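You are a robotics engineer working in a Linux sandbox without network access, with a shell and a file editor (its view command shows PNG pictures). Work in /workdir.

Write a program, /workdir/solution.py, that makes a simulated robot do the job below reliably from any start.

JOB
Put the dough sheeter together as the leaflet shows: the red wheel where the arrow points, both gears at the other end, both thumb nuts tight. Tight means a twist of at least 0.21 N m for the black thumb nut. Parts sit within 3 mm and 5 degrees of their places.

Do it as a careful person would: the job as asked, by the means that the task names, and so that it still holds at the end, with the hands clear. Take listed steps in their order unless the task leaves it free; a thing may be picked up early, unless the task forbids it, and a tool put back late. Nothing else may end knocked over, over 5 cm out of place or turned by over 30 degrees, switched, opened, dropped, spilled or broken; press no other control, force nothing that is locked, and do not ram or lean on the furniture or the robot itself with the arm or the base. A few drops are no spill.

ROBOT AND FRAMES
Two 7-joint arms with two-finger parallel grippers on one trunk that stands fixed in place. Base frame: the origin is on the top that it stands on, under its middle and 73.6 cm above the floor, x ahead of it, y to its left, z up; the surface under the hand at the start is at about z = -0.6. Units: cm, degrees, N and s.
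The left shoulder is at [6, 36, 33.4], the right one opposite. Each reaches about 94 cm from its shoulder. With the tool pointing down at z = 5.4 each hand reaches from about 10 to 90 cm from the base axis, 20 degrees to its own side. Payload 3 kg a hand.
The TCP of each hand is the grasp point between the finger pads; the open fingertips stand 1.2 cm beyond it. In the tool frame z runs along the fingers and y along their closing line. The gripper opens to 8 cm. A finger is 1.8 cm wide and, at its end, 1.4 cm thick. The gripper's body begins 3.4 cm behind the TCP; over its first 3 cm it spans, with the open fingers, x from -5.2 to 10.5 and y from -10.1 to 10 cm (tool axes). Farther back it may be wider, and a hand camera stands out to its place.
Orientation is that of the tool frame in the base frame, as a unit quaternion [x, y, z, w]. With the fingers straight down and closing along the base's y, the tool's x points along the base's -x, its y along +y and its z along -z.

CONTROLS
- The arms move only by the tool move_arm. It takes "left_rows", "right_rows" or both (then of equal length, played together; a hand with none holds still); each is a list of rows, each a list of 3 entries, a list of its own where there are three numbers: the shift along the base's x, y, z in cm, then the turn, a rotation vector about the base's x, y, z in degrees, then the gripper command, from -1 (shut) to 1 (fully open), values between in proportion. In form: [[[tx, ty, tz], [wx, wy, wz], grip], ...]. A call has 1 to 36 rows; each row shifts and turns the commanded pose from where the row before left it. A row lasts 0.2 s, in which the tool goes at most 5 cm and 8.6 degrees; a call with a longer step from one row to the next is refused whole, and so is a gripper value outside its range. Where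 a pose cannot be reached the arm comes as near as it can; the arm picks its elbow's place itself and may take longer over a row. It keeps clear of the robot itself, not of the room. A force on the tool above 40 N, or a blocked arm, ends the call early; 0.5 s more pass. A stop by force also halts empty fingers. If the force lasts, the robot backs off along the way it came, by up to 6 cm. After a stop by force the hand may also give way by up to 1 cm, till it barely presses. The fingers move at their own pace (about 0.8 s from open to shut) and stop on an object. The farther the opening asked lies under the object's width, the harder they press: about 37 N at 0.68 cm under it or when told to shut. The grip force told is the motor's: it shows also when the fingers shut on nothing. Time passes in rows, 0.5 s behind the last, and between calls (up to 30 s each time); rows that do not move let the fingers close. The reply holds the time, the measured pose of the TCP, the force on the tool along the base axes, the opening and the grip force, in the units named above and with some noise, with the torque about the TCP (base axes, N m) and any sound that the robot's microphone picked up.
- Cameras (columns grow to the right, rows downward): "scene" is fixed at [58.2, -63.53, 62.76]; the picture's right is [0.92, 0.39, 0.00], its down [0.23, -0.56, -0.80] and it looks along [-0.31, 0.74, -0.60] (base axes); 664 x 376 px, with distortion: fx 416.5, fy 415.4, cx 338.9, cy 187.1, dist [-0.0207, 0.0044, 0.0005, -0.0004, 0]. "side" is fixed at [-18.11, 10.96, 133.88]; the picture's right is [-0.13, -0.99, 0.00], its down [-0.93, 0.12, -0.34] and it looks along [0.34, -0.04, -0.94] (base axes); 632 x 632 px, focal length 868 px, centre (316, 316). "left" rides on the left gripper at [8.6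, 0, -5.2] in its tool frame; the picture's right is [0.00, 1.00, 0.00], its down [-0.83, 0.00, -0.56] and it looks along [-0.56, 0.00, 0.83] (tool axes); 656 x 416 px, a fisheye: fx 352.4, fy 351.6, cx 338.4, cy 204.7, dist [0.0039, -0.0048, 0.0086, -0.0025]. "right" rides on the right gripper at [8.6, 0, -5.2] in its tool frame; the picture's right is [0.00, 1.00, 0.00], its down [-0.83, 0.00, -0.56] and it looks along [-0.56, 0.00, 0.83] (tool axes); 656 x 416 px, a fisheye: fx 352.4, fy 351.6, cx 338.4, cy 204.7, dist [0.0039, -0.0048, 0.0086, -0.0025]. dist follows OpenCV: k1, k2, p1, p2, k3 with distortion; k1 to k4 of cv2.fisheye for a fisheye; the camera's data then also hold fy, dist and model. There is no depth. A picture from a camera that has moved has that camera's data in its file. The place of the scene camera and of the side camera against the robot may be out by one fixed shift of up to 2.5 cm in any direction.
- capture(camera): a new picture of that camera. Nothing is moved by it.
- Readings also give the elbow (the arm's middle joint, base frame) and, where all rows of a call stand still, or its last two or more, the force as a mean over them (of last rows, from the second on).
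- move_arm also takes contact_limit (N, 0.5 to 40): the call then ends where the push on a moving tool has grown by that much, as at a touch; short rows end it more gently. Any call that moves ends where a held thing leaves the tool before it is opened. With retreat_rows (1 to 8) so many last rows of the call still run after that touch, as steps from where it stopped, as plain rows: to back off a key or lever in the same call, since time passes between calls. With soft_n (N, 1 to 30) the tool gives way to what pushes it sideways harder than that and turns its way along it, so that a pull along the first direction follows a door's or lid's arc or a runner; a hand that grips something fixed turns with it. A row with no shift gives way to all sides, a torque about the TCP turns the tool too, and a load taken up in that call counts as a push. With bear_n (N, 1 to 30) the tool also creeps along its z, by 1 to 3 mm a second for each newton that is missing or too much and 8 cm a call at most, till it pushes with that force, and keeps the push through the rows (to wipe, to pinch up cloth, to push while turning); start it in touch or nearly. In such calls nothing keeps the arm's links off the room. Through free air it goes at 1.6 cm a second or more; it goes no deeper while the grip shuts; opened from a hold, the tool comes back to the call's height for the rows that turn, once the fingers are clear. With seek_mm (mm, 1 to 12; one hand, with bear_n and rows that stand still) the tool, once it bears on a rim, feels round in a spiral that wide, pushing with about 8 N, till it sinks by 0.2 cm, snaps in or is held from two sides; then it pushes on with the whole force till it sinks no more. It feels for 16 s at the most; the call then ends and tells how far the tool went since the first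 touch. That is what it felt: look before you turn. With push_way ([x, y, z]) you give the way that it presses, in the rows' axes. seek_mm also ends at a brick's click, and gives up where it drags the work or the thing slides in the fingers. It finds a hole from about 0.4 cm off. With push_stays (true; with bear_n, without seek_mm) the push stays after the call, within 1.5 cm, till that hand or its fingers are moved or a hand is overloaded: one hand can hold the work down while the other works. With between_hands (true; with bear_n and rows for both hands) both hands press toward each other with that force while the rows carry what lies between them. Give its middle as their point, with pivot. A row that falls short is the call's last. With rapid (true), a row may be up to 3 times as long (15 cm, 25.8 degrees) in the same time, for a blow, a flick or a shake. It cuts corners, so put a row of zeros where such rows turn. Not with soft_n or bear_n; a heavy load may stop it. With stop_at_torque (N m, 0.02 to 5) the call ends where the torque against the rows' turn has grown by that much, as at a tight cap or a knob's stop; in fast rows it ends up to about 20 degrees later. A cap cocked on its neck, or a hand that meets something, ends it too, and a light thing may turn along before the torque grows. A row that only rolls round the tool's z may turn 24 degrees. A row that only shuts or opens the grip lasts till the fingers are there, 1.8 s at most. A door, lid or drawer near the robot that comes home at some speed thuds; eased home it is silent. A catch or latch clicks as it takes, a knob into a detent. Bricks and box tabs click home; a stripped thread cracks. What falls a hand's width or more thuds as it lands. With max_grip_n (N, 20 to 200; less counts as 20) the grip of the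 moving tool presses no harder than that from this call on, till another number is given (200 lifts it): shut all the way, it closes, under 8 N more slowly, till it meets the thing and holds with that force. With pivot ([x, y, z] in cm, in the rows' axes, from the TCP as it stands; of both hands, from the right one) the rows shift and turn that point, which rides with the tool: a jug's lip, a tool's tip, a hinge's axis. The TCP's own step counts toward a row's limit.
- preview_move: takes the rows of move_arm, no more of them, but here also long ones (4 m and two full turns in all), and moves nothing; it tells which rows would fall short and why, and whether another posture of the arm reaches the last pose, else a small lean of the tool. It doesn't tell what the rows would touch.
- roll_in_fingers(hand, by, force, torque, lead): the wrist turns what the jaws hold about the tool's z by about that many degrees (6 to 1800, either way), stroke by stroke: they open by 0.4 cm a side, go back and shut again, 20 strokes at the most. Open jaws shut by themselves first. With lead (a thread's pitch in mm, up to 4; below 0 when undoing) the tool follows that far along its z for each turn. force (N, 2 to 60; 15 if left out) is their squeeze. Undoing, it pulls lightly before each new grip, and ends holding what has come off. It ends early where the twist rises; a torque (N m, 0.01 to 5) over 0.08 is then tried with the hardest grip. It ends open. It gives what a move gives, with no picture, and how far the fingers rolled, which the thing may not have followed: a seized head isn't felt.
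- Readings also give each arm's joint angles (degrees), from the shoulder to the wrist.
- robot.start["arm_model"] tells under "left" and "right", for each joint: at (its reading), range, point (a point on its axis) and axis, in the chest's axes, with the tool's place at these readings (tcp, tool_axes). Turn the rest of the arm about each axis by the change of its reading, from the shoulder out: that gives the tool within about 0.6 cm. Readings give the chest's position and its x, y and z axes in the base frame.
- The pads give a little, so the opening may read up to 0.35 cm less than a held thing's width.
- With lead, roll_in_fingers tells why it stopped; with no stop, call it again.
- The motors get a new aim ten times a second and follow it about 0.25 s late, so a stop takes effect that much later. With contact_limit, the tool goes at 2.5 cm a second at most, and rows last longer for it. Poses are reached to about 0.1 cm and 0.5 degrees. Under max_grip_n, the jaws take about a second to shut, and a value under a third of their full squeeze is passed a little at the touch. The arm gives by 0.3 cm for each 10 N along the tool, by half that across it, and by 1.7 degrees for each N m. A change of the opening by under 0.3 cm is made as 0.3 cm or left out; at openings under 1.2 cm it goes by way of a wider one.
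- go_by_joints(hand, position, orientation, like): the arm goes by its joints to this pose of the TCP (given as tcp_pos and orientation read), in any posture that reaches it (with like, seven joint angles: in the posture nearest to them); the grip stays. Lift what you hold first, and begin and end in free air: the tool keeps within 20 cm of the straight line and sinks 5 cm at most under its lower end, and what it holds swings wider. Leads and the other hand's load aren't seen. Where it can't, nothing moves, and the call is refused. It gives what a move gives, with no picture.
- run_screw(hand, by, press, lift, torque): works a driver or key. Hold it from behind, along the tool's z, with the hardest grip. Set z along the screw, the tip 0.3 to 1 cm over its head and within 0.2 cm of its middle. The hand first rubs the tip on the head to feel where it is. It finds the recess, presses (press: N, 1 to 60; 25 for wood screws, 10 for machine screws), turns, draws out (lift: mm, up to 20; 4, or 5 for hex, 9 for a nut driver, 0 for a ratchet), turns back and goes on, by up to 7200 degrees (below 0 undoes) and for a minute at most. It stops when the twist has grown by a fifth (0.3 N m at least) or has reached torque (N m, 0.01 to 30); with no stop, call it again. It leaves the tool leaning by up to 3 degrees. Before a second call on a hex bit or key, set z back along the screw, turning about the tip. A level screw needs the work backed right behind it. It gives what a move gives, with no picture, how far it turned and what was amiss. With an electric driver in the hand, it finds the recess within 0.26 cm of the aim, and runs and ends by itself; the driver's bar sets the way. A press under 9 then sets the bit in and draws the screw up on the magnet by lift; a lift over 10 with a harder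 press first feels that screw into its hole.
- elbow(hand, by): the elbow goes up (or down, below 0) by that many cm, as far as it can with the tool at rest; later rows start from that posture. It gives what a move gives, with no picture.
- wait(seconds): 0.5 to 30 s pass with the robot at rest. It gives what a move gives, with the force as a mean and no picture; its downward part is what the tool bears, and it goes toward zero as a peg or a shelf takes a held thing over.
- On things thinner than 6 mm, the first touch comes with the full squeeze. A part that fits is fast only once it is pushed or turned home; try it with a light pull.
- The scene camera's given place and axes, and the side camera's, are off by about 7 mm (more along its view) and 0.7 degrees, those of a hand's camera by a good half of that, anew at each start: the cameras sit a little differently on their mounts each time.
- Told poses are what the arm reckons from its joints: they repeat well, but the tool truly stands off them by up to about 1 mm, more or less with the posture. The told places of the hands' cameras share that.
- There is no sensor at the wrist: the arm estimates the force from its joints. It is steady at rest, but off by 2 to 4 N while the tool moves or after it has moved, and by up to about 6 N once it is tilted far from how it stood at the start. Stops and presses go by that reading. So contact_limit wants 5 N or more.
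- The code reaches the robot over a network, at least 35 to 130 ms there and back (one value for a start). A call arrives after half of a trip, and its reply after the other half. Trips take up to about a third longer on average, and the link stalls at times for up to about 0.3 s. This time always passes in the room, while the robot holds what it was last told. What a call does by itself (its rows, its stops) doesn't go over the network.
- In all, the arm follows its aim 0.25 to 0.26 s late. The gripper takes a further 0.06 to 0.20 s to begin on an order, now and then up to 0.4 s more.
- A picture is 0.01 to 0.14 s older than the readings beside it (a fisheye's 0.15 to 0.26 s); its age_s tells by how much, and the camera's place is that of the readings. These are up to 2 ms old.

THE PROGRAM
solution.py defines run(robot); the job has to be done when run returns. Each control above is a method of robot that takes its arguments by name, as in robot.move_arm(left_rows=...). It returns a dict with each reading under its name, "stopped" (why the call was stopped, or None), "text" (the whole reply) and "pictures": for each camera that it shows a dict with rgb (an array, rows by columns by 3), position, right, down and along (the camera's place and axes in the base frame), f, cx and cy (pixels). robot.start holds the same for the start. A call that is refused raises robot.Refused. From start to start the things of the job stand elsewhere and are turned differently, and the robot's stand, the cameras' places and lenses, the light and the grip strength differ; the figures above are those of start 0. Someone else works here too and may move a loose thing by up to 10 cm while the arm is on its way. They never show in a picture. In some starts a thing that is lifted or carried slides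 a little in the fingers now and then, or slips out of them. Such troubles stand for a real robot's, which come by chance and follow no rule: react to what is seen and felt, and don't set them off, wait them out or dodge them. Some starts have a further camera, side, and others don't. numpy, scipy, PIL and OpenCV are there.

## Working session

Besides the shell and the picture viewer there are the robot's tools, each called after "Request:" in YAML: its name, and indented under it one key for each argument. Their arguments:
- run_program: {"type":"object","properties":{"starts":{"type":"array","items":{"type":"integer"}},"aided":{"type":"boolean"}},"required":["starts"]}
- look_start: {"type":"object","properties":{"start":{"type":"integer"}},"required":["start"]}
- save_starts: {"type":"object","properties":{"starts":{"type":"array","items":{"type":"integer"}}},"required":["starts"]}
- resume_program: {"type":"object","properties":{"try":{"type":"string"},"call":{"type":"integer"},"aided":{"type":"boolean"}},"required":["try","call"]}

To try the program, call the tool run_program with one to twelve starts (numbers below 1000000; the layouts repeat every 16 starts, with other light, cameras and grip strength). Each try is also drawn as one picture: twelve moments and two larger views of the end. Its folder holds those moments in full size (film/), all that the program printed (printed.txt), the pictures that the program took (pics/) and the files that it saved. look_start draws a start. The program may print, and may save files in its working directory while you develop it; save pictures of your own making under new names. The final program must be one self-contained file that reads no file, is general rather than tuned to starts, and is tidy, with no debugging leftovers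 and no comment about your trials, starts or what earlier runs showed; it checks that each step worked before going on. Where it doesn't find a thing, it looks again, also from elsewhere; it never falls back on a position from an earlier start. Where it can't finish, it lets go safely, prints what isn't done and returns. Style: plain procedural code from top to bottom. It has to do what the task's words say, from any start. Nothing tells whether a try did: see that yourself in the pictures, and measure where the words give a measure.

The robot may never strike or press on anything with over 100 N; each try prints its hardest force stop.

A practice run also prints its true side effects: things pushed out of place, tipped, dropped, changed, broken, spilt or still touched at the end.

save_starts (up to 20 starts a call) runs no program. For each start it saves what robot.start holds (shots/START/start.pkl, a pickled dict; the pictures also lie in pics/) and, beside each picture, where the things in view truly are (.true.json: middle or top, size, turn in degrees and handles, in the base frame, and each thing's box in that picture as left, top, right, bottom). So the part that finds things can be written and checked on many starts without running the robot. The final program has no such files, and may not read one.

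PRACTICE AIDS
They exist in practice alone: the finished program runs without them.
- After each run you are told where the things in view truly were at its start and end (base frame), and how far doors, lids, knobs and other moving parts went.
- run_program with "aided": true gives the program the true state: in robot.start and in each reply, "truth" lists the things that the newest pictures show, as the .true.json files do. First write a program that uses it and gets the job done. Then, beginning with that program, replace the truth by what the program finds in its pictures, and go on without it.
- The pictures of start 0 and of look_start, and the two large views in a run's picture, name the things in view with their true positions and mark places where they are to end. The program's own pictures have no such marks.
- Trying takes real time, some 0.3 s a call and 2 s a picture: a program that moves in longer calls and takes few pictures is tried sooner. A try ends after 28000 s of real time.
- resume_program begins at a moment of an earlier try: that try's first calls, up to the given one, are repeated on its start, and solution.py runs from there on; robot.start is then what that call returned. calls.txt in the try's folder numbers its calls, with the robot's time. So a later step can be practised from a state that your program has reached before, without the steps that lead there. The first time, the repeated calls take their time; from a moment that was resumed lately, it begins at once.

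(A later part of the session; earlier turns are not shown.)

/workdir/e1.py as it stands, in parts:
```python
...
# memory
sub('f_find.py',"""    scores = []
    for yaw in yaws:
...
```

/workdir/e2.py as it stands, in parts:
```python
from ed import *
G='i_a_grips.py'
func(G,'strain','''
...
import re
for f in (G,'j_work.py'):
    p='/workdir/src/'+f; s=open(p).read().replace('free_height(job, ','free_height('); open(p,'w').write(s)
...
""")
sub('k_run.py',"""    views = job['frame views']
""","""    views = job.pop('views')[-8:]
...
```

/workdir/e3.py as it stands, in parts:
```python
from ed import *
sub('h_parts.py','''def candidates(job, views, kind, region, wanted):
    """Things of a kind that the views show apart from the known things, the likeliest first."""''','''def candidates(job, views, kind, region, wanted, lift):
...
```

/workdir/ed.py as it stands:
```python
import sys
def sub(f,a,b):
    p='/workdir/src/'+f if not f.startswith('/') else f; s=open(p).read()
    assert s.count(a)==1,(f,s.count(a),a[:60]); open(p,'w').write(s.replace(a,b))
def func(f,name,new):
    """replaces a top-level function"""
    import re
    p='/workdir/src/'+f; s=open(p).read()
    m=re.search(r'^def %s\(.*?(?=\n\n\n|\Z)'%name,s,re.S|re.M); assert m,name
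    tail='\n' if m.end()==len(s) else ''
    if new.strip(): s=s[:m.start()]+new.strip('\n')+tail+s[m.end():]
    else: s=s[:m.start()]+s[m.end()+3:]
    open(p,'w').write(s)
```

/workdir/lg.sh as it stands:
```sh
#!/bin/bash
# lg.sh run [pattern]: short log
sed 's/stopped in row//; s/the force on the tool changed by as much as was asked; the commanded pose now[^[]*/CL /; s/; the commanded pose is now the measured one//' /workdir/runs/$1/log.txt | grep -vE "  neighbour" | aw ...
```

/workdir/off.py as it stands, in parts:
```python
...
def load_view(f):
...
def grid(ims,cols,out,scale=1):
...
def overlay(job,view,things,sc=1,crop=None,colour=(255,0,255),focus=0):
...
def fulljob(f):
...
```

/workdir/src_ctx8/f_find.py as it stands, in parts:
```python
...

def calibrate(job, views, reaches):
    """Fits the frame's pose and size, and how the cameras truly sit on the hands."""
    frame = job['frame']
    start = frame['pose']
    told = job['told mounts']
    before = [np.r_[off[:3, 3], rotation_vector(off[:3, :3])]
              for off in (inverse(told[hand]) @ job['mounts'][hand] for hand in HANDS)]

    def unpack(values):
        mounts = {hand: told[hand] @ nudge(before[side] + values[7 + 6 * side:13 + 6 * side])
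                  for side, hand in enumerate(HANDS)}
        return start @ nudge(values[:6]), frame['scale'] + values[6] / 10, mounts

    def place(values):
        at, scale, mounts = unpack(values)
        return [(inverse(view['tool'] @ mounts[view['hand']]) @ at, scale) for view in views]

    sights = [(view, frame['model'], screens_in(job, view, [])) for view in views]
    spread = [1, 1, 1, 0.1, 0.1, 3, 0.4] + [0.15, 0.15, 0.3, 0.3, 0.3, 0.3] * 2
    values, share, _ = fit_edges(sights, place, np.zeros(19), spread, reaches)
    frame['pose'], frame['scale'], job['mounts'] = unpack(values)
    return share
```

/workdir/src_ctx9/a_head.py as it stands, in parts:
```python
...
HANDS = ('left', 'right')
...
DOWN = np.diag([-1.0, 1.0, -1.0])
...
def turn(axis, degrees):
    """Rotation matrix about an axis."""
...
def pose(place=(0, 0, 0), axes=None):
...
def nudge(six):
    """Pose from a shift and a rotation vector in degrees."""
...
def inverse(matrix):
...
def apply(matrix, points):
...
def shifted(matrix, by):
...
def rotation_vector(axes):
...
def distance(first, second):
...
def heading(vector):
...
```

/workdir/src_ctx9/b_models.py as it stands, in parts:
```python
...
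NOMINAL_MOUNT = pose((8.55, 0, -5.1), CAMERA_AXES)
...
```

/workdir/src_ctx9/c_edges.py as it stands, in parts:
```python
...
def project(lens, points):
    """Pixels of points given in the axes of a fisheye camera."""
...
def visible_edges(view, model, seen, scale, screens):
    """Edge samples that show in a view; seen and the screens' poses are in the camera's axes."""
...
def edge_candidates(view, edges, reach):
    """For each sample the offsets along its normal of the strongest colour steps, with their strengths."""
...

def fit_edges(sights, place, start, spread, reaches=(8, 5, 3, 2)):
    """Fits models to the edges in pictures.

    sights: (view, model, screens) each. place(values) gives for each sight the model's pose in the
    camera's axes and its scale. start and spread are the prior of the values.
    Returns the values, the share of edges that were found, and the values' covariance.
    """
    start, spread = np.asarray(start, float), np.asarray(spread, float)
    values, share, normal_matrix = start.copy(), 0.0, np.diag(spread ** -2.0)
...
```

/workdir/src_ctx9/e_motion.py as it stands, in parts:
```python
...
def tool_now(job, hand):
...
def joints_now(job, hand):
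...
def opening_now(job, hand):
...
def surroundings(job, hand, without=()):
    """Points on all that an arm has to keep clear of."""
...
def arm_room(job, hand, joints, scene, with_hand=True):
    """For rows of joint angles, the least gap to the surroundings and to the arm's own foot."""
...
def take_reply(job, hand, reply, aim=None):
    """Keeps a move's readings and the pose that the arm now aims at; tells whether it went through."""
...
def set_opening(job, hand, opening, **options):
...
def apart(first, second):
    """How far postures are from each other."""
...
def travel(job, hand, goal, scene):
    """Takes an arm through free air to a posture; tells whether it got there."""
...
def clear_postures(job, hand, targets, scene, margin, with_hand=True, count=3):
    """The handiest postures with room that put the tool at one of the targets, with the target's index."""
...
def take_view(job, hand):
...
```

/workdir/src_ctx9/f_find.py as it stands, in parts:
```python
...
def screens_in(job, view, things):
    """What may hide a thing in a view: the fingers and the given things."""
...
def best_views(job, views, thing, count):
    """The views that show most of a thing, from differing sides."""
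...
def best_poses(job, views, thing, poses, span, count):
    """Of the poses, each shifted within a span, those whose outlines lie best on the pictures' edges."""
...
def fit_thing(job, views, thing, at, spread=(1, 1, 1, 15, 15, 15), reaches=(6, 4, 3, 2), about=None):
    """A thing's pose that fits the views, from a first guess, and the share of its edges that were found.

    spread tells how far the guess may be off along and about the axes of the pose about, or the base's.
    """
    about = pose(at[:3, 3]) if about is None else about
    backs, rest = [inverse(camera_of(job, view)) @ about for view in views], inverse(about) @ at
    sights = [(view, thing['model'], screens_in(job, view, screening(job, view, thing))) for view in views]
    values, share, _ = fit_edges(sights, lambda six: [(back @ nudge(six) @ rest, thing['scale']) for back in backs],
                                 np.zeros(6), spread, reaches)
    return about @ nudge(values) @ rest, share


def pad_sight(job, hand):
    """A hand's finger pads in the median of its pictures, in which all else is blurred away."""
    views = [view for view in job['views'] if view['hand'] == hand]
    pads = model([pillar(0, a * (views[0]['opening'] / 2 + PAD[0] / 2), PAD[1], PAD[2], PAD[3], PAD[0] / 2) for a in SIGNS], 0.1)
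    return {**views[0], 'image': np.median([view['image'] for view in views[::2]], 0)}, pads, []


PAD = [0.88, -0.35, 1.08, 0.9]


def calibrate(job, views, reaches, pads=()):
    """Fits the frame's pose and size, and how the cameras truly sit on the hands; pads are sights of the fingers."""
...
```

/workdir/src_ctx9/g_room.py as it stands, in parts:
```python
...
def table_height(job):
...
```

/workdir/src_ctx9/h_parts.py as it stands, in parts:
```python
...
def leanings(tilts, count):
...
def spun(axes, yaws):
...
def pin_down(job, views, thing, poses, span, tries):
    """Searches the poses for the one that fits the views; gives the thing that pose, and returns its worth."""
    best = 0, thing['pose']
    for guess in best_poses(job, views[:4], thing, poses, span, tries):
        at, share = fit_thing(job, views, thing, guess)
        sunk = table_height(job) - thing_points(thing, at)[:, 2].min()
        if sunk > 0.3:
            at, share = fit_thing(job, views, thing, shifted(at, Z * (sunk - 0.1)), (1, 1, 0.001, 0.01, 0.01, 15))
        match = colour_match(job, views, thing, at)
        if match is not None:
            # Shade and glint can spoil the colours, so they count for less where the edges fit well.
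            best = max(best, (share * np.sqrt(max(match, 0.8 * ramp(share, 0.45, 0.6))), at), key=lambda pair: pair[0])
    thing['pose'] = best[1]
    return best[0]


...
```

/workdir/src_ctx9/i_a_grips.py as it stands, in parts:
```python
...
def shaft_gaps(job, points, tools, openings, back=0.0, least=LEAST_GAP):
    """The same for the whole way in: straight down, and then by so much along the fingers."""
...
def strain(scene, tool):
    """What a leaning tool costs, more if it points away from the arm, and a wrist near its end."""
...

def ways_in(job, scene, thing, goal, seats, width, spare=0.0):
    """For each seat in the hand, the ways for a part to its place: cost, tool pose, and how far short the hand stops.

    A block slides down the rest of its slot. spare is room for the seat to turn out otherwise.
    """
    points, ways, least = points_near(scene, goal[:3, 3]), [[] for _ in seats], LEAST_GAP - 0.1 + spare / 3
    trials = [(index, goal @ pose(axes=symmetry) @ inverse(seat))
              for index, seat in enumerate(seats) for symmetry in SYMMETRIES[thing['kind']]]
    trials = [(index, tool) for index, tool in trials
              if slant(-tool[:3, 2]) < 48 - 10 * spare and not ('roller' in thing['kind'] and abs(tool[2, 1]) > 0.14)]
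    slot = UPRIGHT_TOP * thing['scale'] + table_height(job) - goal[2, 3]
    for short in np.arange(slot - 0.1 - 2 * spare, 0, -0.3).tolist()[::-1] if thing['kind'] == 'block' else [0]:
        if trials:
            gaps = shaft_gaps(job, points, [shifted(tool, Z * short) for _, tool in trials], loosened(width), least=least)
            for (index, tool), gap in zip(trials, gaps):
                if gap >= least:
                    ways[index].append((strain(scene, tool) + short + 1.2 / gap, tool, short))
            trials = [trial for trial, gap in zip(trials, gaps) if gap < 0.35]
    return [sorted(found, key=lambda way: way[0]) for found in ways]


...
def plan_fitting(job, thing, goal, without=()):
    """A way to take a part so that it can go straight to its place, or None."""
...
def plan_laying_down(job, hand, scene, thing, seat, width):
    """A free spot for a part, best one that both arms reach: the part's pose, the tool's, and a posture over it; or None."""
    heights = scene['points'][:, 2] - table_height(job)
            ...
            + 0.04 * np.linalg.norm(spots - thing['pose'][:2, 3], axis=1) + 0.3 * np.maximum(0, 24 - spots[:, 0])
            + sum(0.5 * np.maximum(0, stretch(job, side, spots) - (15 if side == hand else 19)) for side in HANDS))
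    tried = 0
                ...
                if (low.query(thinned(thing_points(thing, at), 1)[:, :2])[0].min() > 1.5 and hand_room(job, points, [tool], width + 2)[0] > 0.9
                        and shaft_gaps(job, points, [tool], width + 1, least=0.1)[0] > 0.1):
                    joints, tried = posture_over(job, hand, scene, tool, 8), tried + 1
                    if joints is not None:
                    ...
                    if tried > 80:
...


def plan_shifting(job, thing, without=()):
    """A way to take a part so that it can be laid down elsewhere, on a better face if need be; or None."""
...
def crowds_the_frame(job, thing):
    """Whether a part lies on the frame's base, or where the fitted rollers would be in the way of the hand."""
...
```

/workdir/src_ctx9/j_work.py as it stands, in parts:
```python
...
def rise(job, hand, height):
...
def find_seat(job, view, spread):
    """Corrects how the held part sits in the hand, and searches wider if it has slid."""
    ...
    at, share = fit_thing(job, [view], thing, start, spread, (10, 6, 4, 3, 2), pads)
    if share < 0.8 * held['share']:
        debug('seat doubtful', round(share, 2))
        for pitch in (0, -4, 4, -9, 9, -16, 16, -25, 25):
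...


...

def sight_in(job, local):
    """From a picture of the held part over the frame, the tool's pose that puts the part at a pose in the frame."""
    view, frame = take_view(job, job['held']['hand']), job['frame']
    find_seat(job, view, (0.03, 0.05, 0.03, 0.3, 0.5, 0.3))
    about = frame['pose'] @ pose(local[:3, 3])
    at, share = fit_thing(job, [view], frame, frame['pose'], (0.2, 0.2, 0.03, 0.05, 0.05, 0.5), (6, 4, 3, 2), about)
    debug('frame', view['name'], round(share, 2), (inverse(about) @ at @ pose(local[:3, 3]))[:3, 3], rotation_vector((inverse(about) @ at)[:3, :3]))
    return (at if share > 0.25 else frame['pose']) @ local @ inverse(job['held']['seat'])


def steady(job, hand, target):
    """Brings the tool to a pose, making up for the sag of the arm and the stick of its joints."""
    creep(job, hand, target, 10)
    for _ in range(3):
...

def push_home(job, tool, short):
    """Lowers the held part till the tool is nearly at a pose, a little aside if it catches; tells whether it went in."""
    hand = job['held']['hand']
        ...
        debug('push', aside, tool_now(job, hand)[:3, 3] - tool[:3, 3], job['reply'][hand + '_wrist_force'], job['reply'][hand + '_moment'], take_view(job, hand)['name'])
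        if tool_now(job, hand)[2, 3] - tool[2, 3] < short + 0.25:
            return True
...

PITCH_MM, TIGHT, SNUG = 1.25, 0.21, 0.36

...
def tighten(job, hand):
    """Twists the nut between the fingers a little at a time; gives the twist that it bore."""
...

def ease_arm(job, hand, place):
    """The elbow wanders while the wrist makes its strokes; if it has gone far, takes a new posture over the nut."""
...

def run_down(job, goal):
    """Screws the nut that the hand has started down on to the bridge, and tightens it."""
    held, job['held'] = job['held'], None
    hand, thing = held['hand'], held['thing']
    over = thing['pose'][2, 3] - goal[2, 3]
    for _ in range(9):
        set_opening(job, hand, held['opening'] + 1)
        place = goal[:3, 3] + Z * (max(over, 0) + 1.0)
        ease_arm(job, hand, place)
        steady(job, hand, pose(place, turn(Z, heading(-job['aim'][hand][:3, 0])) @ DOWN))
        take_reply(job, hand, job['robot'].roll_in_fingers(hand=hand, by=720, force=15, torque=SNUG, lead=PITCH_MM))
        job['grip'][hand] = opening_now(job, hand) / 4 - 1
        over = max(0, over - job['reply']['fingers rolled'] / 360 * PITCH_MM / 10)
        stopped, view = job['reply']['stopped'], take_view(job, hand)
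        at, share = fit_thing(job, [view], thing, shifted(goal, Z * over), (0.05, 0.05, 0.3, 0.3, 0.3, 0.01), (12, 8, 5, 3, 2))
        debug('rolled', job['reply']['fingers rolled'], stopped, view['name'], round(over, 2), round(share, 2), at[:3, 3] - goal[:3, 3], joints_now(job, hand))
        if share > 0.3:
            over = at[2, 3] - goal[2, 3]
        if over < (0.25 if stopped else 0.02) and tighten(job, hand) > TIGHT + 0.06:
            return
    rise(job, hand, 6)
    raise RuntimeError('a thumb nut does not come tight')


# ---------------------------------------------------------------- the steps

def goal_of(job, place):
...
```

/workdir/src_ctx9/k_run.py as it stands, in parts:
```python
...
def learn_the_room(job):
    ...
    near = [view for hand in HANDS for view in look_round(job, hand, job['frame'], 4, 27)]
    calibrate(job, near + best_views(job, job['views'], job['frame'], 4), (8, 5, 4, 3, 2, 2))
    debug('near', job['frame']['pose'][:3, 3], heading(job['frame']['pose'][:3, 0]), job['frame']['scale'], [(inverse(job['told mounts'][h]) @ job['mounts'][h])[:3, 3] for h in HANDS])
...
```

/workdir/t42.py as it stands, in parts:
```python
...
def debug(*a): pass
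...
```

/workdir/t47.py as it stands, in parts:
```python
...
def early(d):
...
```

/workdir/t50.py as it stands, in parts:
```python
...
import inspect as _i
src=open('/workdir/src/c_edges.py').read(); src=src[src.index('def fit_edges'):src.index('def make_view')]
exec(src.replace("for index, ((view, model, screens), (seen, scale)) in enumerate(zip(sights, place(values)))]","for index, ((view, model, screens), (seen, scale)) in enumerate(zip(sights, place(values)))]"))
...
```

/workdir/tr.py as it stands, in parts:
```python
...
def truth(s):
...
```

```bash
cd /workdir && cat t47.py | head -30; cat > t53.py <<'EOF'
exec(open('/workdir/t47.py').read().split("if __name__=='__main__':\n  R")[0])
for d in sorted(glob.glob('/workdir/runs/02[16]_start*')):
    s=int(d.split('start')[-1])
    try: job,V=early(d)
    except Exception as e: print(d,e); continue
    job['views']=V; T=truth(s); job['things']=[job['frame']]
    z=np.median([t['foot_top_z'][0] for t in T if t['name'] in('white feed plate','sheeter parts board','roller rest')])
    out=[table_height(job)-z]
    use=V[12:]+best_views(job,V[:12],job['frame'],12)
    for k in range(3):
        calibrate(job,use,(8,5,4,3,2,2)); out.append(table_height(job)-z)
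    print(d[-12:],len(use),np.array(out),flush=True)
EOF
OMP_NUM_THREADS=1 python3 t53.py
```

```text
exec(open('/workdir/sv.py').read().split("if __name__")[0])
import re
def early(d):
    V=[load_view('%s/v%03d.pkl'%(d,n)) for n in range(1,21)]
    job=state(d,22); return job,V
def median_view(V,hand):
    W=[v for v in V if v['hand']==hand]; return {**W[0],'image':np.median([v['image'] for v in W],0),'rgb':np.median([v['rgb'] for v in W],0).astype(np.uint8)}
def pads(o,p):
    xf,xb,t0,t1,t2,z0,z1=p
    return np.array([pillar((xf+xb)/2,a*(o/2+(i+j)/2),z0,z1,(xf-xb)/2,(j-i)/2) for a in SIGNS for i,j in ((t0,t1-0.001),)]+[pillar((xf+xb)/2,a*(o/2+t2-0.02),z0,z1,(xf-xb)/2,0.02) for a in SIGNS][:0],float)
def fit_pads(job,v,p):
    p=np.array(p,float); seen=inverse(job['mounts'][v['hand']]); free=[1,2,3,5,6]; dy=0
    for reach in (12,8,5,3,2,2):
        S=seen@pose((0,dy,0))
        m=model(pads(v['opening'],p),0.08); e=visible_edges(v,m,S,1,[]); off,st=edge_candidates(v,e,reach)
        def res(q,d): return ((project(v['lens'],apply(seen@pose((0,d,0)),solid_points(pads(v['opening'],q),e['owner'],e['spots'])))-e['pixels'])*e['normal']).sum(1)
        J=np.array([res(p+np.eye(7)[k]*1e-3,dy)/1e-3 for k in free]+[res(p,dy+1e-3)/1e-3]).T; ch=np.zeros(6)
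        for w in np.geomspace(reach*.6,max(.6,reach*.2),6):
            miss=off-(J@ch)[:,None]; pull=st**2*np.exp(-.5*(miss/w)**2); pull=pull/(pull.sum(1,keepdims=True)+.15)*st
            ch+=np.linalg.solve(J.T@(J*pull.sum(1)[:,None])+np.eye(6)*100,J.T@(pull*miss).sum(1))
        p[free]+=ch[:5]; dy+=ch[5]
    return p,dy
if __name__=='__main__':
  R=[];ims=[]
  for d in sorted(glob.glob('/workdir/runs/026_*')+glob.glob('/workdir/runs/021_*')):
    job,V=early(d)
    for hand in HANDS:
        v=median_view(V,hand); p,dy=fit_pads(job,v,(0.9,-0.9,0,0.95,1.42,-0.55,1.15)); print(d[-7:],hand,p,round(dy,2)); R.append(p)
        t=make_thing('f',v['tool']@pose((0,dy,0)),1.0,model(pads(v['opening'],p),0.15)); im=overlay(job,v,[t],sc=2); c=v['lens']['centre'].astype(int)*2
        ims.append(label(np.hstack([im[c[1]+170:c[1]+380,c[0]-400:c[0]-200],im[c[1]+170:c[1]+380,c[0]+200:c[0]+400]]),d[-2:]+hand))
s/021_start0 18 [-0.01 -0.07 -0.07 -0.07]
s/021_start1 17 [ 0.04 -0.05 -0.05 -0.05]
/021_start11 18 [ 0.   -0.01 -0.01 -0.01]
/021_start13 18 [0.18 0.05 0.05 0.05]
/021_start14 17 [0.14 0.11 0.11 0.11]
/021_start15 18 [0.02 0.04 0.04 0.04]
s/021_start2 16 [0.02 0.04 0.04 0.04]
s/021_start3 19 [ 0.02 -0.09 -0.09 -0.09]
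s/021_start4 19 [ 0.04 -0.01 -0.01 -0.01]
s/021_start7 18 [ 0.01 -0.05 -0.05 -0.05]
/026_start13 18 [0.13 0.03 0.03 0.03]
/026_start16 18 [0.25 0.25 0.25 0.25]
/026_start18 18 [-0.11 -0.07 -0.07 -0.07]
/026_start21 17 [0.03 0.02 0.02 0.02]
/026_start22 17 [0.01 0.01 0.01 0.01]
/026_start24 18 [0.13 0.08 0.08 0.08]
/026_start25 17 [-0.42 -0.19 -0.19 -0.19]
/026_start26 16 [-0.05 -0.06 -0.06 -0.06]
/026_start28 17 [0.05 0.01 0.01 0.01]
s/026_start4 19 [-0.   -0.08 -0.08 -0.08]
```

```bash
cd /workdir && cat > e4.py <<'EOF'
from ed import *
# calibration: all views, no pads
func('f_find.py','pad_sight','')
sub('f_find.py','PAD = [0.88, -0.35, 1.08, 0.9]\n\n\n','')
func('f_find.py','calibrate','''
def calibrate(job, views, reaches):
    """Fits the frame's pose and size, and how the cameras truly sit on the hands."""
    frame, told = job['frame'], job['told mounts']
    start = frame['pose']
    before = [np.r_[off[:3, 3], rotation_vector(off[:3, :3])]
              for off in (inverse(told[hand]) @ job['mounts'][hand] for hand in HANDS)]

    def unpack(values):
        mounts = {hand: told[hand] @ nudge(before[side] + values[7 + 6 * side:13 + 6 * side])
                  for side, hand in enumerate(HANDS)}
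        return start @ nudge(values[:6]), frame['scale'] + values[6] / 10, mounts

    def place(values):
        at, scale, mounts = unpack(values)
        return [(inverse(view['tool'] @ mounts[view['hand']]) @ at, scale) for view in views]

    sights = [(view, frame['model'], screens_in(job, view, [])) for view in views]
    spread = [1, 1, 1, 0.1, 0.1, 3, 0.4] + [0.15, 0.15, 0.3, 0.3, 0.3, 0.3] * 2
    values, share = fit_edges(sights, place, spread, reaches)
    frame['pose'], frame['scale'], job['mounts'] = unpack(values)
    return share
''')
sub('f_find.py','''    values, share, _ = fit_edges(sights, lambda six: [(back @ nudge(six) @ rest, thing['scale']) for back in backs],
                                 np.zeros(6), spread, reaches)''','''    values, share = fit_edges(sights, lambda six: [(back @ nudge(six) @ rest, thing['scale']) for back in backs],
                              spread, reaches)''')
func('c_edges.py','fit_edges','''
def fit_edges(sights, place, spread, reaches):
    """Fits models to the edges in pictures.

    sights: (view, model, screens) each. place(values) gives for each sight the model's pose in the
    camera's axes and its scale. spread tells how far from zero the values are likely to be.
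    Returns the values and the share of the edges that were found.
    """
    spread = np.asarray(spread, float)
    values, share = np.zeros(len(spread)), 0.0

    def offsets_of(found, at):
        placed = place(at)
        return np.concatenate([
            ((project(sights[index][0]['lens'], apply(placed[index][0], edges['points'] * placed[index][1]))
              - edges['pixels']) * edges['normal']).sum(1) for index, edges in found])

    for reach in reaches:
        found = [(index, visible_edges(view, model, seen, scale, screens))
                 for index, ((view, model, screens), (seen, scale)) in enumerate(zip(sights, place(values)))]
        found = [(index, edges) for index, edges in found if len(edges['points'])]
        if sum(len(edges['points']) for _, edges in found) < 30:
            return values, 0.0
        candidates = [edge_candidates(sights[index][0], edges, reach) for index, edges in found]
        offsets, strength = (np.concatenate(part) for part in zip(*candidates))
        slope = np.array([offsets_of(found, values + step) / 1e-3 for step in np.eye(len(values)) * 1e-3]).T
        change = np.zeros(len(values))
        for width in np.geomspace(reach * 0.6, max(0.6, reach * 0.2), 6):
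            miss = offsets - (slope @ change)[:, None]
            pull = strength * np.exp(-0.5 * (miss / width) ** 2)
            pull = pull / (pull.sum(1, keepdims=True) + 0.15) * strength / max(width, 1.0) ** 2
            change += np.linalg.solve(slope.T @ (slope * pull.sum(1)[:, None]) + np.diag(spread ** -2.0),
                                      slope.T @ (pull * miss).sum(1) - (values + change) / spread ** 2)
        miss = offsets - (slope @ change)[:, None]
        share = float(np.mean((np.sqrt(strength) * np.exp(-0.5 * (miss / 0.8) ** 2)).max(1)))
        values = values + change
    return values, share
''')
sub('k_run.py',"near + best_views(job, job['views'], job['frame'], 4)","near + best_views(job, job['views'], job['frame'], 12)")
# the plain roller's ends
sub('h_parts.py','''    best = 0, thing['pose']
    for guess in best_poses(job, views[:4], thing, poses, span, tries):
''','''    best, guesses = (0, thing['pose']), best_poses(job, views[:4], thing, poses, span, tries)
    if thing['kind'] == 'plain roller':
        # Only the gear tells its ends apart.
        guesses += [guess @ pose(axes=turn(Z, 180)) for guess in guesses]
    for guess in guesses:
''')
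# blind ways for plates
sub('i_a_grips.py','''def ways_in(job''','''def blinded(scene, tool):
    """Whether something stands between the camera and the fingers."""
    return scene['tree'].query(apply(tool, np.linspace(1, 0.3, 12)[:, None] * NOMINAL_MOUNT[:3, 3]))[0].min() < 0.5


def ways_in(job''')
sub('i_a_grips.py','''                    ways[index].append((strain(scene, tool) + short + 1.2 / gap, tool, short))''','''                    blind = thing['kind'] == 'plate' and blinded(scene, shifted(tool, 1.2 * Z))
                    ways[index].append((strain(scene, tool) + short + 1.2 / gap + 8 * blind, tool, short))''')
# spots for laying down
sub('i_a_grips.py','''            + sum(0.5 * np.maximum(0, stretch''','''            + sum(4 * (np.linalg.norm(spots - old[:2, 3], axis=1) < 6) for old, _ in job['tried'][-3:])
            + sum(0.5 * np.maximum(0, stretch''')
sub('i_a_grips.py','''                        and shaft_gaps(job, points, [tool], width + 1, least=0.1)[0] > 0.1):''','''                        and shaft_gaps(job, points, [tool], width + 1, least=0.1)[0] > 0.1
                        and not crowds_the_frame(job, {**thing, 'pose': at})):''')
func('j_work.py','sight_in','''
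def sight_in(job, local):
    """From a picture of the held part over the frame, the tool's pose that puts the part at a pose in the frame."""
    held, frame = job['held'], job['frame']
    view = take_view(job, held['hand'])
    find_seat(job, view, (0.03, 0.05, 0.03, 0.3, 0.5, 0.3))
    about = frame['pose'] @ pose(local[:3, 3])
    at, share = fit_thing(job, [view], frame, frame['pose'], (0.2, 0.2, 0.03, 0.05, 0.05, 0.5), (6, 4, 3, 2), about)
    debug('frame', view['name'], round(share, 2), (inverse(about) @ at @ pose(local[:3, 3]))[:3, 3], rotation_vector((inverse(about) @ at)[:3, :3]))
    if share > 0.25:
        held['frame'] = at
    return held.get('frame', frame['pose']) @ local @ inverse(held['seat'])
''')
sub('j_work.py',"    if share < 0.8 * held['share']:\n","    if 0 < share < 0.8 * held['share']:\n")
sub('j_work.py','def push_home(job, tool, short):','def push_home(job, tool, short, entry):')
sub('j_work.py','- tool[2, 3] < short + 0.25:','- tool[2, 3] < short + min(0.5, 0.5 * entry):')
sub('j_work.py','push_home(job, tool, short):\n','push_home(job, tool, short, entry):\n')
EOF
python3 e4.py && grep -n "fit_edges" src/*.py && ./lg.sh 026_start4 'rolled|twists|bear|touch|!' 220 | tail -40; ./lg.sh 026_start26 'rolled|twists|bear|touch' 220 | tail -40
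```

```text
src/c_edges.py:167:def fit_edges(sights, place, spread, reaches):
src/f_find.py:199:    values, share = fit_edges(sights, lambda six: [(back @ nudge(six) @ rest, thing['scale']) for back in backs],
src/f_find.py:222:    values, share = fit_edges(sights, place, spread, reaches)
[ 349   86]   ! creep glide left  5 (left hand): CL [30.14 -0.81  4.04] off [-0.01 -0.06  0.75] 0.2 F [-1.2, 0.9, 0.6] w 7.99
[ 350   86] drag touch [-0.01 -0.06  0.25] [-1.2, 0.9, 0.6] v026
[ 519  110]   ! push_home glide right  11 (right hand): CL [36.14 -2.89  4.59] off [0.03 0.01 0.26] 0.3 F [0.7, 0.2, -4.2] w 3.89
[ 900  130]   ! start_thread glide left  11 (left hand): CL [33.42  5.33 15.09] off [0.01 0.02 0.08] 0.4 F [-2.0, 0.5, 0.6] w 2.89
[ 900  130] touch [ 0.09 -0.05  0.68]
[ 903  130] bear -68 [33.55  5.37 14.18] [0.1, 5.1, 6.8] [0.31, -0.05, -0.25] None
[ 910  130] bear 200 [33.26  5.38 14.13] [-7.8, 6.4, 7.0] [-0.07, 0.02, 0.02] None
[ 955  130] rolled 720.0 None v120 0.43 0.52 [-0.05 -0.01  0.34] [  36.7   -3.    11.7  154.8    2.2   27.3 -150.8]
[ 999  130] rolled 720.0 None v121 0.09 0.53 [-0.06  0.    0.06] [  31.7   -2.1   16.8  154.     0.1   28.4 -149.5]
[1027  130]   ! put_in run_down left the force on the tool passed its limit at 50 N (the readings are from after the stop); the commanded pose is n [32.03  4.92 14.48] off [0. 0. 0.] 0.0 F [0.6, -0.8, -1.1] w 6.36
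[1028  130] rolled 390.0 the force on the tool passed its limit at 50 N (the readings are from after the stop) v122 0 0.49 [0.06 0.03 0.01] [  29.9   -3.    20.5  154.9    2.6   28.5 -101.1]
[1049  130]   ! tighten glide left  1 (left hand): the force on the tool passed its limit at 70 N (the readings are from after the  [31.06  5.31 14.41] off [-0.97  0.39 -0.07] 1.0 F [-3.9, 0.3, 0.7] w 0.0
[1056  130] twists 0.09 [ 0.    0.09  0.07  0.14  0.11  0.14  0.35  0.06 -0.05 -0.24 -0.18  0.09  0.17  0.33  0.    0.01  0.07  0.02  0.14 -0.11  0.04  0.01 -0.01 -0.02]
[1123  131]   ! put_in run_down left the twist at the wrist rose to the torque asked for [33.4   5.35 14.39] off [0. 0. 0.] 0.0 F [0.2, -0.5, -1.5] w 4.44
[1124  131] rolled 395.0 the twist at the wrist rose to the torque asked for v123 0 0.48 [ 0.03  0.01 -0.02] [ 26.   -2.1  22.5 154.1   1.6  28.  -16.9]
[1131  131] twists 0.01 [0.3  0.52 0.66 0.55]
[1187  134]   ! creep glide right  10 (right hand): CL [17.87  5.92  0.91] off [0.03 0.06 0.12] 0.2 F [0.6, 2.5, 0.6] w 2.85
[1231  136]   ! start_thread glide right  12 (right hand): CL [38.47 -8.45 15.12] off [0.03 0.12 0.21] 0.3 F [-0.2, 2.2, 0.6] w 2.85
[1231  136] touch [ 0.01 -0.03  0.68]
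[1237  136] bear -187 [38.78 -8.47 14.16] [3.1, 0.3, 4.3] [0.0, 0.02, -0.31] None
[1245  136] bear 200 [38.45 -8.36 14.1 ] [-5.4, 4.2, 2.3] [-0.14, -0.04, 0.16] None
[1289  136] rolled 720.0 None v138 0.38 0.51 [ 0.03 -0.08  0.36] [ 19.5  -0.2  20.6 151.1   0.9  29.4  58. ]
[1333  136] rolled 720.0 None v139 0.11 0.47 [ 0.01 -0.03  0.1 ] [ 20.    0.   20.2 151.9   0.3  27.3  58.5]
[1392  136] rolled 484.0 None v140 0 0.53 [ 0.06 -0.03 -0.06] [ 19.8   0.   20.2 151.8   1.7  27.9 -24.1]
[1405  136] twists 0.21 [0.24 0.32 0.35 0.43 0.31 0.58 0.37]
[1239  104] touch [ 0.04 -0.06  1.33]
[1244  104] bear -120 [32.19 23.45 15.25] [2.8, 1.5, 4.5] [-0.03, -0.26, -0.1] None
[1252  104] bear 200 [31.98 23.51 15.18] [-0.6, 3.6, 5.0] [-0.14, 0.13, 0.06] None
[1311  104] rolled 720.0 None v175 0.33 0.54 [ 0.04 -0.04  0.66] [ 56.2 -31.3 -40.9 173.6 -35.2  36.8   3.4]
[1353  104] rolled 720.0 None v176 0.41 0.51 [ 0.05 -0.06  0.37] [ 61.3 -34.2 -48.5 173.4 -42.   38.2   7.1]
[1412  105] rolled 351.0 None v177 0.25 0.54 [ 0.06 -0.    0.27] [ 59.8 -33.1 -46.6 173.7 -41.   37.   -9.1]
[1468  105] rolled 342.0 None v178 0.15 0.52 [ 0.06 -0.07  0.11] [ 57.6 -31.3 -43.1 173.6 -37.2  36.3 -20.6]
[1494  105] rolled 105.0 the twist at the wrist rose to the torque asked for v179 0.07 0.51 [0.06 0.   0.09] [ 47.6 -28.1 -30.  174.7 -25.7  32.8  37. ]
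[1520  105] twists 0.17 [ 0.29  0.34  0.33  0.18  0.37  0.33  0.22  0.23  0.22  0.33  0.16  0.09  0.08 -0.17 -0.04  0.15 -0.32  0.1   0.11  0.46  0.43]
[1564  107] touch [ 0.06 -0.03  0.98]
[1566  107] bear -60 [35.46  7.86 15.29] [3.6, 5.2, 4.0] [0.08, 0.09, -0.31] None
[1572  107] bear 200 [35.28  7.79 15.24] [-4.7, 3.6, 4.7] [-0.03, -0.13, 0.08] None
[1609  107] rolled 720.0 None v189 0.4 0.58 [-0.02 -0.04  0.66] [  37.3   -4.8    6.7  154.4    0.7   30.9 -150.4]
[1646  107] rolled 720.0 None v190 0.41 0.52 [-0.05 -0.    0.4 ] [  34.6   -5.     9.5  154.2    1.3   31.6 -151.7]
[1686  107] rolled 720.0 None v191 0.15 0.49 [-0.02  0.01  0.17] [  33.7   -4.8   10.4  155.2    3.    29.3 -153.4]
[1714  107] rolled 135.0 the twist at the wrist rose to the torque asked for v192 0.12 0.53 [-0.05 -0.02  0.08] [  30.2   -5.    14.   154.8    2.1   29.9 -102. ]
[1719  107] twists -0.01 [0.47 0.52 0.58]
```

```bash
cd /workdir && cat > e5.py <<'EOF'
from ed import *
func('j_work.py','ease_arm','''
def centre_on(job, hand, place, opening):
    """Sets the open fingers squarely round the nut.

    The hand and the elbow wander while the wrist makes its strokes; if they have gone far, the arm sets out anew.
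    """
    scene, joints = surroundings(job, hand), joints_now(job, hand)
    astray = np.linalg.norm(tool_now(job, hand)[:2, 3] - place[:2]) > 0.45
    if astray or abs(joints[2]) > 45 or arm_room(job, hand, joints[None], scene, with_hand=False)[0] < 3:
        rise(job, hand, place[2] + 5 - job['aim'][hand][2, 3])
        targets = [pose(place + 5 * Z, axes) for axes in spun([DOWN], range(0, 360, 45))]
        any(travel(job, hand, joints, scene) for joints, _ in clear_postures(job, hand, targets, scene, 1.0))
    set_opening(job, hand, opening)
    steady(job, hand, pose(place, turn(Z, heading(-job['aim'][hand][:3, 0])) @ DOWN))
    return np.linalg.norm(tool_now(job, hand)[:3, 3] - place) < 0.3
''')
func('j_work.py','run_down','''
def run_down(job, goal):
    """Screws the nut that the hand has started down on to the bridge, till two twists in a row find it tight."""
    held, job['held'] = job['held'], None
    hand, thing, opening = held['hand'], held['thing'], held['opening'] + 1
    over, proofs = thing['pose'][2, 3] - goal[2, 3], 0
    set_opening(job, hand, opening)
    for _ in range(18):
        if not centre_on(job, hand, goal[:3, 3] + Z * (over + 1), opening):
            continue
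        degrees = min(720, 150 + 3600 * over / PITCH_MM)
        take_reply(job, hand, job['robot'].roll_in_fingers(hand=hand, by=degrees, force=18, torque=TIGHT, lead=PITCH_MM))
        job['grip'][hand] = opening_now(job, hand) / 4 - 1
        over = max(0, over - job['reply']['fingers rolled'] * PITCH_MM / 3600)
        resisted, view = 'twist' in (job['reply']['stopped'] or ''), take_view(job, hand)
        at, share = fit_thing(job, [view], thing, shifted(goal, Z * over), (0.05, 0.05, 0.3, 0.3, 0.3, 0.01), (12, 8, 5, 3, 2))
        debug('rolled', round(degrees), job['reply']['fingers rolled'], job['reply']['stopped'], view['name'], round(over, 2), round(share, 2), at[:3, 3] - goal[:3, 3], tool_now(job, hand)[:3, 3] - goal[:3, 3], opening_now(job, hand), joints_now(job, hand))
        if share > 0.3:
            over = max(0, at[2, 3] - goal[2, 3])
        if over < (0.35 if resisted else 0.03) and centre_on(job, hand, goal[:3, 3] + Z * (over + 1), opening):
            proofs = proofs + 1 + resisted if tighten(job, hand) > TIGHT else 0
            if proofs >= 2:
                return
    rise(job, hand, 6)
    raise RuntimeError('a thumb nut does not come tight')
''')
sub('j_work.py','PITCH_MM, TIGHT, SNUG = 1.25, 0.21, 0.36','''# The twists, in N m, lie over the 0.21 that is asked for, as the arm only estimates them.
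PITCH_MM, TIGHT, SNUG = 1.25, 0.27, 0.36''')
EOF
python3 e5.py; ./lg.sh 026_start28 'plan plate|put in plate|push \(|seated|laid|inspect plate|slip|no plan|candidate plate|seat |frame v' 200 | tail -62 | head -50
```

```text
[2413  169] push (0, 0) [0.   0.02 0.9 ] [-2.7, -0.1, 4.8] [-0.39, -0.15, -0.03] v320
[2420  169] push (0, 0.12) [0.12 0.05 1.08] [-7.0, -2.2, 4.9] [-0.18, -0.08, -0.33] v321
[2427  169] push (0, -0.12) [0.08 0.04 1.05] [-4.6, -4.2, 6.6] [-0.16, 0.0, -0.23] v322
[2433  169] push (0.12, 0) [0.13 0.04 1.11] [-5.5, -3.5, 6.5] [-0.18, 0.01, -0.11] v323
[2440  169] push (-0.12, 0) [0.14 0.08 1.09] [-5.6, -4.9, 6.2] [-0.16, -0.05, -0.17] v324
[2448  170] seat doubtful 0.19
[2449  170] seat v325 0.47 [-0.08 -0.    0.02] [  4.1  -25.6   -4.29]
[2449  170] frame v325 0.34 [-0.02 -0.11 -0.02] [-0.01  0.    0.33]
[2453  170] seat v326 0.51 [ 0.03  0.02 -0.05] [-0.34 -0.14 -0.35]
[2453  170] frame v326 0.5 [-0.13 -0.05 -0.01] [-0.01 -0.    0.08]
[2459  170] push (0, 0) [0.12 0.25 7.85] [-1.2, -1.7, -0.2] [-0.16, 0.12, -0.03] v327
[2464  170] push (0, 0.12) [0.24 0.28 7.96] [-4.5, -2.7, 2.5] [-0.12, 0.22, -0.02] v328
[2470  170] push (0, -0.12) [0.07 0.22 7.57] [-4.3, -2.9, 2.6] [-0.07, 0.02, 0.06] v329
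[2476  170] push (0.12, 0) [0.15 0.22 7.65] [-2.9, -3.2, 2.1] [0.16, 0.12, 0.01] v330
[2482  170] push (-0.12, 0) [0.12 0.34 7.75] [-5.8, -4.7, 3.7] [-0.09, 0.12, -0.19] v331
[2495  171] laid [18.    5.   -0.45] [ 0.02 -0.06 -0.19]
[2504  171] inspect plate ['v332', 'v333'] 0.67 [17.98  4.55 -0.48] [-0.02 -0.45 -0.03] [-0.  0.  1.]
[2504  172] plan plate right exact 9.6 tilt 10 [ 5.14 -1.86  2.4 ] 2.5 7.5 0
[2519  172] seat v336 0.67 [-0.03  0.    0.1 ] [-0.05 -0.66 -0.06]
[2525  172] put in plate height 10.5 entry 0.63 short 0 tilt 10 [  51.54  -21.79    0.    167.65  -16.27   28.05 -119.12]
[2526  172] seat v337 0.67 [0.   0.01 0.02] [ 0.08 -0.07  0.01]
[2526  172] frame v337 0.34 [ 0.15  0.02 -0.01] [-0.02  0.   -0.25]
[2533  172] seat v338 0.71 [ 0.04 -0.01  0.02] [ 0.22  1.58 -0.05]
[2533  172] frame v338 0.7 [ 0.05  0.06 -0.  ] [0.   0.   0.12]
[2539  172] push (0, 0) [-0.02 -0.09  3.14] [-0.5, -0.4, 1.4] [0.08, 0.06, -0.07] v339
[2544  172] push (0, 0.12) [ 0.05 -0.07  3.13] [-0.7, 0.6, 1.3] [0.02, 0.05, -0.02] v340
[2549  172] push (0, -0.12) [-0.19 -0.03  3.12] [-0.2, -0.6, 1.8] [0.21, -0.04, -0.01] v341
[2553  172] push (0.12, 0) [-0.09 -0.21  3.08] [-0.3, 0.1, 1.6] [0.02, 0.01, -0.07] v342
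[2559  172] push (-0.12, 0) [-0.04  0.03  3.11] [0.7, 0.0, 2.3] [0.07, 0.21, -0.05] v343
[2564  172] seat v344 0.66 [-0.07  0.   -0.04] [0.02 1.63 0.28]
[2564  172] frame v344 0.38 [ 0.13  0.01 -0.01] [-0.02  0.   -0.3 ]
[2570  172] seat v345 0.69 [ 0.02 -0.01  0.02] [ 0.04  0.18 -0.03]
[2570  172] frame v345 0.0 [-0.  0. -0.] [-0.  0. -0.]
[2576  172] push (0, 0) [-0.08 -0.09  3.21] [-0.8, 0.3, 2.4] [0.13, 0.0, -0.07] v346
[2582  172] push (0, 0.12) [ 0.2  -0.2   3.18] [-0.5, 0.1, 2.7] [0.04, 0.01, -0.03] v347
[2587  172] push (0, -0.12) [-0.13 -0.19  3.15] [0.1, 0.1, 1.3] [0.14, 0.02, 0.0] v348
[2592  172] push (0.12, 0) [ 0.04 -0.26  3.15] [-0.1, 0.1, 0.9] [0.08, 0.12, 0.07] v349
[2598  172] push (-0.12, 0) [-0.05 -0.09  3.13] [0.6, 0.1, 0.7] [0.21, 0.16, 0.02] v350
[2614  173] laid [18.    5.   -0.45] [ 0.04 -0.03 -0.22]
[2624  173] inspect plate ['v351', 'v352'] 0.59 [18.06  4.82 -0.56] [ 0.06 -0.18 -0.11] [-0. -0.  1.]
[2624  174] plan plate right exact 10.3 tilt 10 [ 5.14 -1.86  2.4 ] 2.5 7.5 0
[2638  174] seat v355 0.74 [-0.    0.01  0.09] [ 0.12 -0.16  0.  ]
[2647  174] put in plate height 10.5 entry 0.63 short 0 tilt 10 [ 51.59 -21.64   0.   167.63 -15.19  28.16  59.92]
[2648  174] seat v356 0.75 [-0.01 -0.02  0.  ] [-0.13  0.15 -0.15]
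[2648  174] frame v356 0.51 [-0.03  0.09  0.01] [0.01 0.01 0.11]
[2654  174] seat v357 0.76 [-0.01 -0.   -0.  ] [-0.14 -0.29 -0.09]
[2654  174] frame v357 0.48 [ 0.01  0.05 -0.09] [ 0.   -0.02  0.05]
[2660  174] push (0, 0) [-0.05  0.06  3.35] [0.3, 0.2, 1.9] [0.03, 0.08, 0.11] v358
[2666  174] push (0, 0.12) [ 0.06 -0.06  3.33] [-0.4, -0.4, 2.2] [0.16, 0.05, 0.08] v359
[2671  174] push (0, -0.12) [-0.16 -0.02  3.36] [-0.2, -0.1, 2.5] [0.08, 0.01, 0.03] v360
```

```bash
cd /workdir && ./lg.sh 026_start28 'plan plate|put in plate|push \(0, 0\)|seated|laid|inspect plate|slip|no plan|candidate plate' 200 | awk -F'[][]' '$2+0>900' | head -40
```

```text
[1008   68] seated ['v115', 'v116'] 0.51 [-0.04  0.05 -0.01] 0.1
[1278   71] seated ['v128', 'v129'] 0.59 [ 0.01 -0.07  0.04] 0.08
[1286   71] inspect plate ['v130', 'v131'] 0.59 [50.38 25.87 -0.44] [ 0.04  0.01 -0.02] [0. 0. 1.]
[1287   72] plan plate left exact 7.8 tilt 10 [5.14 0.16 2.4 ] 2.5 7.5 0
[1307   72] put in plate height 10.5 entry 0.63 short 0 tilt 10 [  56.92  -10.13    0.    155.83  -17.24   30.16 -103.57]
[1321   72] push (0, 0) [ 0.04 -0.01  0.23] [-1.9, 2.0, 8.7] [-0.13, 0.02, 0.15] v137
[1331   73] seated ['v138', 'v139'] 0.18 [ 0.04 -0.07  0.24] 0.45
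[1340   73] seated ['v138', 'v139', 'v140', 'v141'] 0.2 [ 0.08 -0.03 -0.01] 0.21
[1341   74] seated? 0.2 [ 0.08 -0.03 -0.01] 0.21
[1350   75] inspect plate ['v142', 'v143', 'v144'] 0.3 [31.31 -3.1   6.83] [1.43 0.34 0.86] [0.01 0.07 1.  ]
[1510  142] inspect plate ['v169', 'v170'] 0.76 [ 54.78 -38.11  -0.54] [-0.06 -0.06 -0.15] [0. 0. 1.]
[1511  143] plan plate right exact 7.8 tilt 10 [ 5.14 -0.16  2.4 ] 2.5 7.5 0
[1530  143] put in plate height 10.5 entry 0.63 short 0 tilt 10 [ 49.6  -19.48   0.   165.81 -15.54  27.53  58.25]
[1543  144] push (0, 0) [-0.    0.09  3.36] [0.0, 0.1, 2.1] [0.0, 0.03, -0.01] v176
[1582  144] push (0, 0) [-0.06  0.03  3.29] [-0.8, 1.6, 2.5] [-0.01, -0.04, 0.03] v183
[1616  144] laid [18.    5.   -0.45] [ 0.04 -0.   -0.22]
[1624  145] inspect plate ['v188', 'v189'] 0.61 [17.94  4.97 -0.54] [-0.06 -0.03 -0.09] [ 0. -0.  1.]
[1625  146] plan plate right exact 7.8 tilt 10 [ 5.14 -0.16  2.4 ] 2.5 7.5 0
[1645  146] put in plate height 10.5 entry 0.63 short 0 tilt 10 [ 49.54 -19.65   0.   165.82 -15.02  27.55  57.8 ]
[1659  146] push (0, 0) [-0.04  0.03  3.34] [-1.1, -0.2, 2.1] [0.04, 0.01, 0.06] v195
[1696  147] push (0, 0) [-0.03  0.04  3.33] [-0.3, -1.0, 3.0] [0.15, 0.0, 0.07] v202
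[1733  147] laid [18.    5.   -0.45] [-0.01  0.05 -0.18]
[1741  148] inspect plate ['v207', 'v208'] 0.6 [18.06  4.98 -0.5 ] [ 0.06 -0.02 -0.05] [0. 0. 1.]
[1742  149] plan plate right exact 7.8 tilt 10 [ 5.14 -0.16  2.4 ] 2.5 7.5 0
[1760  149] put in plate height 10.5 entry 0.63 short 0 tilt 10 [ 49.65 -19.4    0.   165.74 -15.8   27.63  58.44]
[1774  149] push (0, 0) [-0.07  0.06  3.34] [-1.1, 1.4, 2.3] [0.0, 0.04, 0.01] v214
[1812  150] push (0, 0) [-0.07  0.08  3.35] [-0.4, -0.5, 3.0] [0.16, -0.06, -0.08] v221
[1846  150] laid [18.    5.   -0.45] [ 0.03 -0.03 -0.2 ]
[1855  151] inspect plate ['v226', 'v227'] 0.58 [17.98  4.9  -0.56] [-0.02 -0.1  -0.12] [0. 0. 1.]
[1856  151] plan plate right exact 7.8 tilt 10 [ 5.14 -0.16  2.4 ] 2.5 7.5 0
[1873  152] put in plate height 10.5 entry 0.63 short 0 tilt 10 [  49.51  -19.29    0.    165.6   -15.33   27.59 -121.97]
[1887  152] push (0, 0) [-0.01  0.1   3.25] [0.6, -0.5, 1.0] [0.05, 0.14, -0.05] v233
[1926  152] push (0, 0) [0.02 0.06 3.27] [-0.1, 0.4, 1.8] [-0.01, 0.0, 0.03] v240
[1960  152] laid [18.    5.   -0.45] [ 0.07  0.02 -0.19]
[1968  153] inspect plate ['v245', 'v246'] 0.62 [17.99  4.99 -0.56] [-0.01 -0.01 -0.11] [ 0. -0.  1.]
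[1969  154] plan plate right exact 7.8 tilt 10 [ 5.14 -0.16  2.4 ] 2.5 7.5 0
[1988  154] put in plate height 10.5 entry 0.63 short 0 tilt 10 [  49.44  -19.34    0.    165.66  -15.14   27.4  -122.2 ]
[2002  155] push (0, 0) [0.01 0.09 3.23] [0.1, -0.2, 2.6] [0.11, 0.03, 0.02] v252
[2043  155] push (0, 0) [-0.02 -0.    3.24] [-1.1, -0.8, 1.5] [0.22, -0.09, -0.05] v259
[2078  155] laid [18.    5.   -0.45] [ 0.02  0.   -0.18]
```

```bash
cd /workdir && cat > t54.py <<'EOF'
exec(open('/workdir/sv.py').read().split("if __name__")[0])
d='runs/026_start28'
job=fulljob(d+'/s142.pkl')
t=min([t for t in job['things'] if t['kind']=='plate'],key=lambda t:distance(t['pose'],job['frame']['pose']))
goal=t['pose']
for ns in ((138,139,140,141),(142,143,144)):
  views=[load_view('%s/v%03d.pkl'%(d,n)) for n in ns]
  for name,att,span in (('old',leanings((0,6,12),8),(0.5,0.5,1.75)),('new',spun(leanings((0,7,14,22),8),(-12,0,12)),(1.5,1.5,1.75)),('new2',spun(leanings((0,7,14,21,28),12),(-16,-8,0,8,16)),(2,2,1.75))):
    t0=time.time()
    poses=[pose(goal[:3,3]+1.5*Z,axes@goal[:3,:3]) for axes in att]
    R=[fit_thing(job,views,t,g) for g in best_poses(job,views,t,poses,span,4)]
    at,sh=max(R,key=lambda r:r[1]); print(ns,name,round(sh,2),at[:3,3]-goal[:3,3],rotation_vector((inverse(goal)@at)[:3,:3]),round(time.time()-t0,1))
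t['pose']=at
grid([overlay(job,v,[t]) for v in views],2,'v/a.png')
print(plan_fitting(job,t,goal)); p=plan_shifting(job,t); print(p and (p['cost'],p['hand'],p['grip']['width']))
EOF
OMP_NUM_THREADS=1 python3 t54.py
```

```text
(138, 139, 140, 141) old 0.24 [ 0.63 -0.36 -0.11] [ 8.01 -0.63 -0.01] 0.6
(138, 139, 140, 141) new 0.36 [ 1.44 -0.32  0.73] [ 7.96  0.14 -0.69] 2.0
(138, 139, 140, 141) new2 0.38 [ 0.98  0.05 -0.03] [26.89  0.22 -0.7 ] 7.6
(142, 143, 144) old 0.33 [ 0.52 -0.09  0.45] [16.09  0.19 -0.26] 0.4
(142, 143, 144) new 0.41 [1.47 0.3  1.07] [ 1.76  0.55 -0.73] 1.6
(142, 143, 144) new2 0.58 [1.02 0.08 0.18] [35.87  0.51 -0.78] 6.2
{'cost': np.float64(19.715947732126406), 'grip': {'tool': array([[-0.  ,  1.  , -0.  ,  5.14],
       [ 0.77,  0.  ,  0.64, -1.43],
       [ 0.64,  0.  , -0.77,  2.21],
       [ 0.  ,  0.  ,  0.  ,  1.  ]]), 'width': np.float64(0.4647341577143076), 'cost': np.float64(13.044457941056844), 'exact': True, 'ways': [(np.float64(10.644457941056844), array([[ 0.74,  0.09,  0.66, 28.87],
       [ 0.06, -1.  ,  0.07, -8.71],
       [ 0.66, -0.01, -0.75,  8.09],
       [ 0.  ,  0.  ,  0.  ,  1.  ]]), 0)]}, 'tool': array([[ 0.99,  0.08,  0.1 , 31.38],
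       [ 0.08, -1.  ,  0.  , -8.46],
       [ 0.1 ,  0.  , -0.99,  8.8 ],
       [ 0.  ,  0.  ,  0.  ,  1.  ]]), 'opening': np.float64(2.4647341577143074), 'back': 0, 'hand': 'left', 'joints': array([  61.29,    3.15,    0.  ,  135.56,   -8.27,   38.98, -107.67]), 'height': np.float64(12.0)}
(np.float64(12.186550753780304), 'left', np.float64(0.4647341577143076))
```

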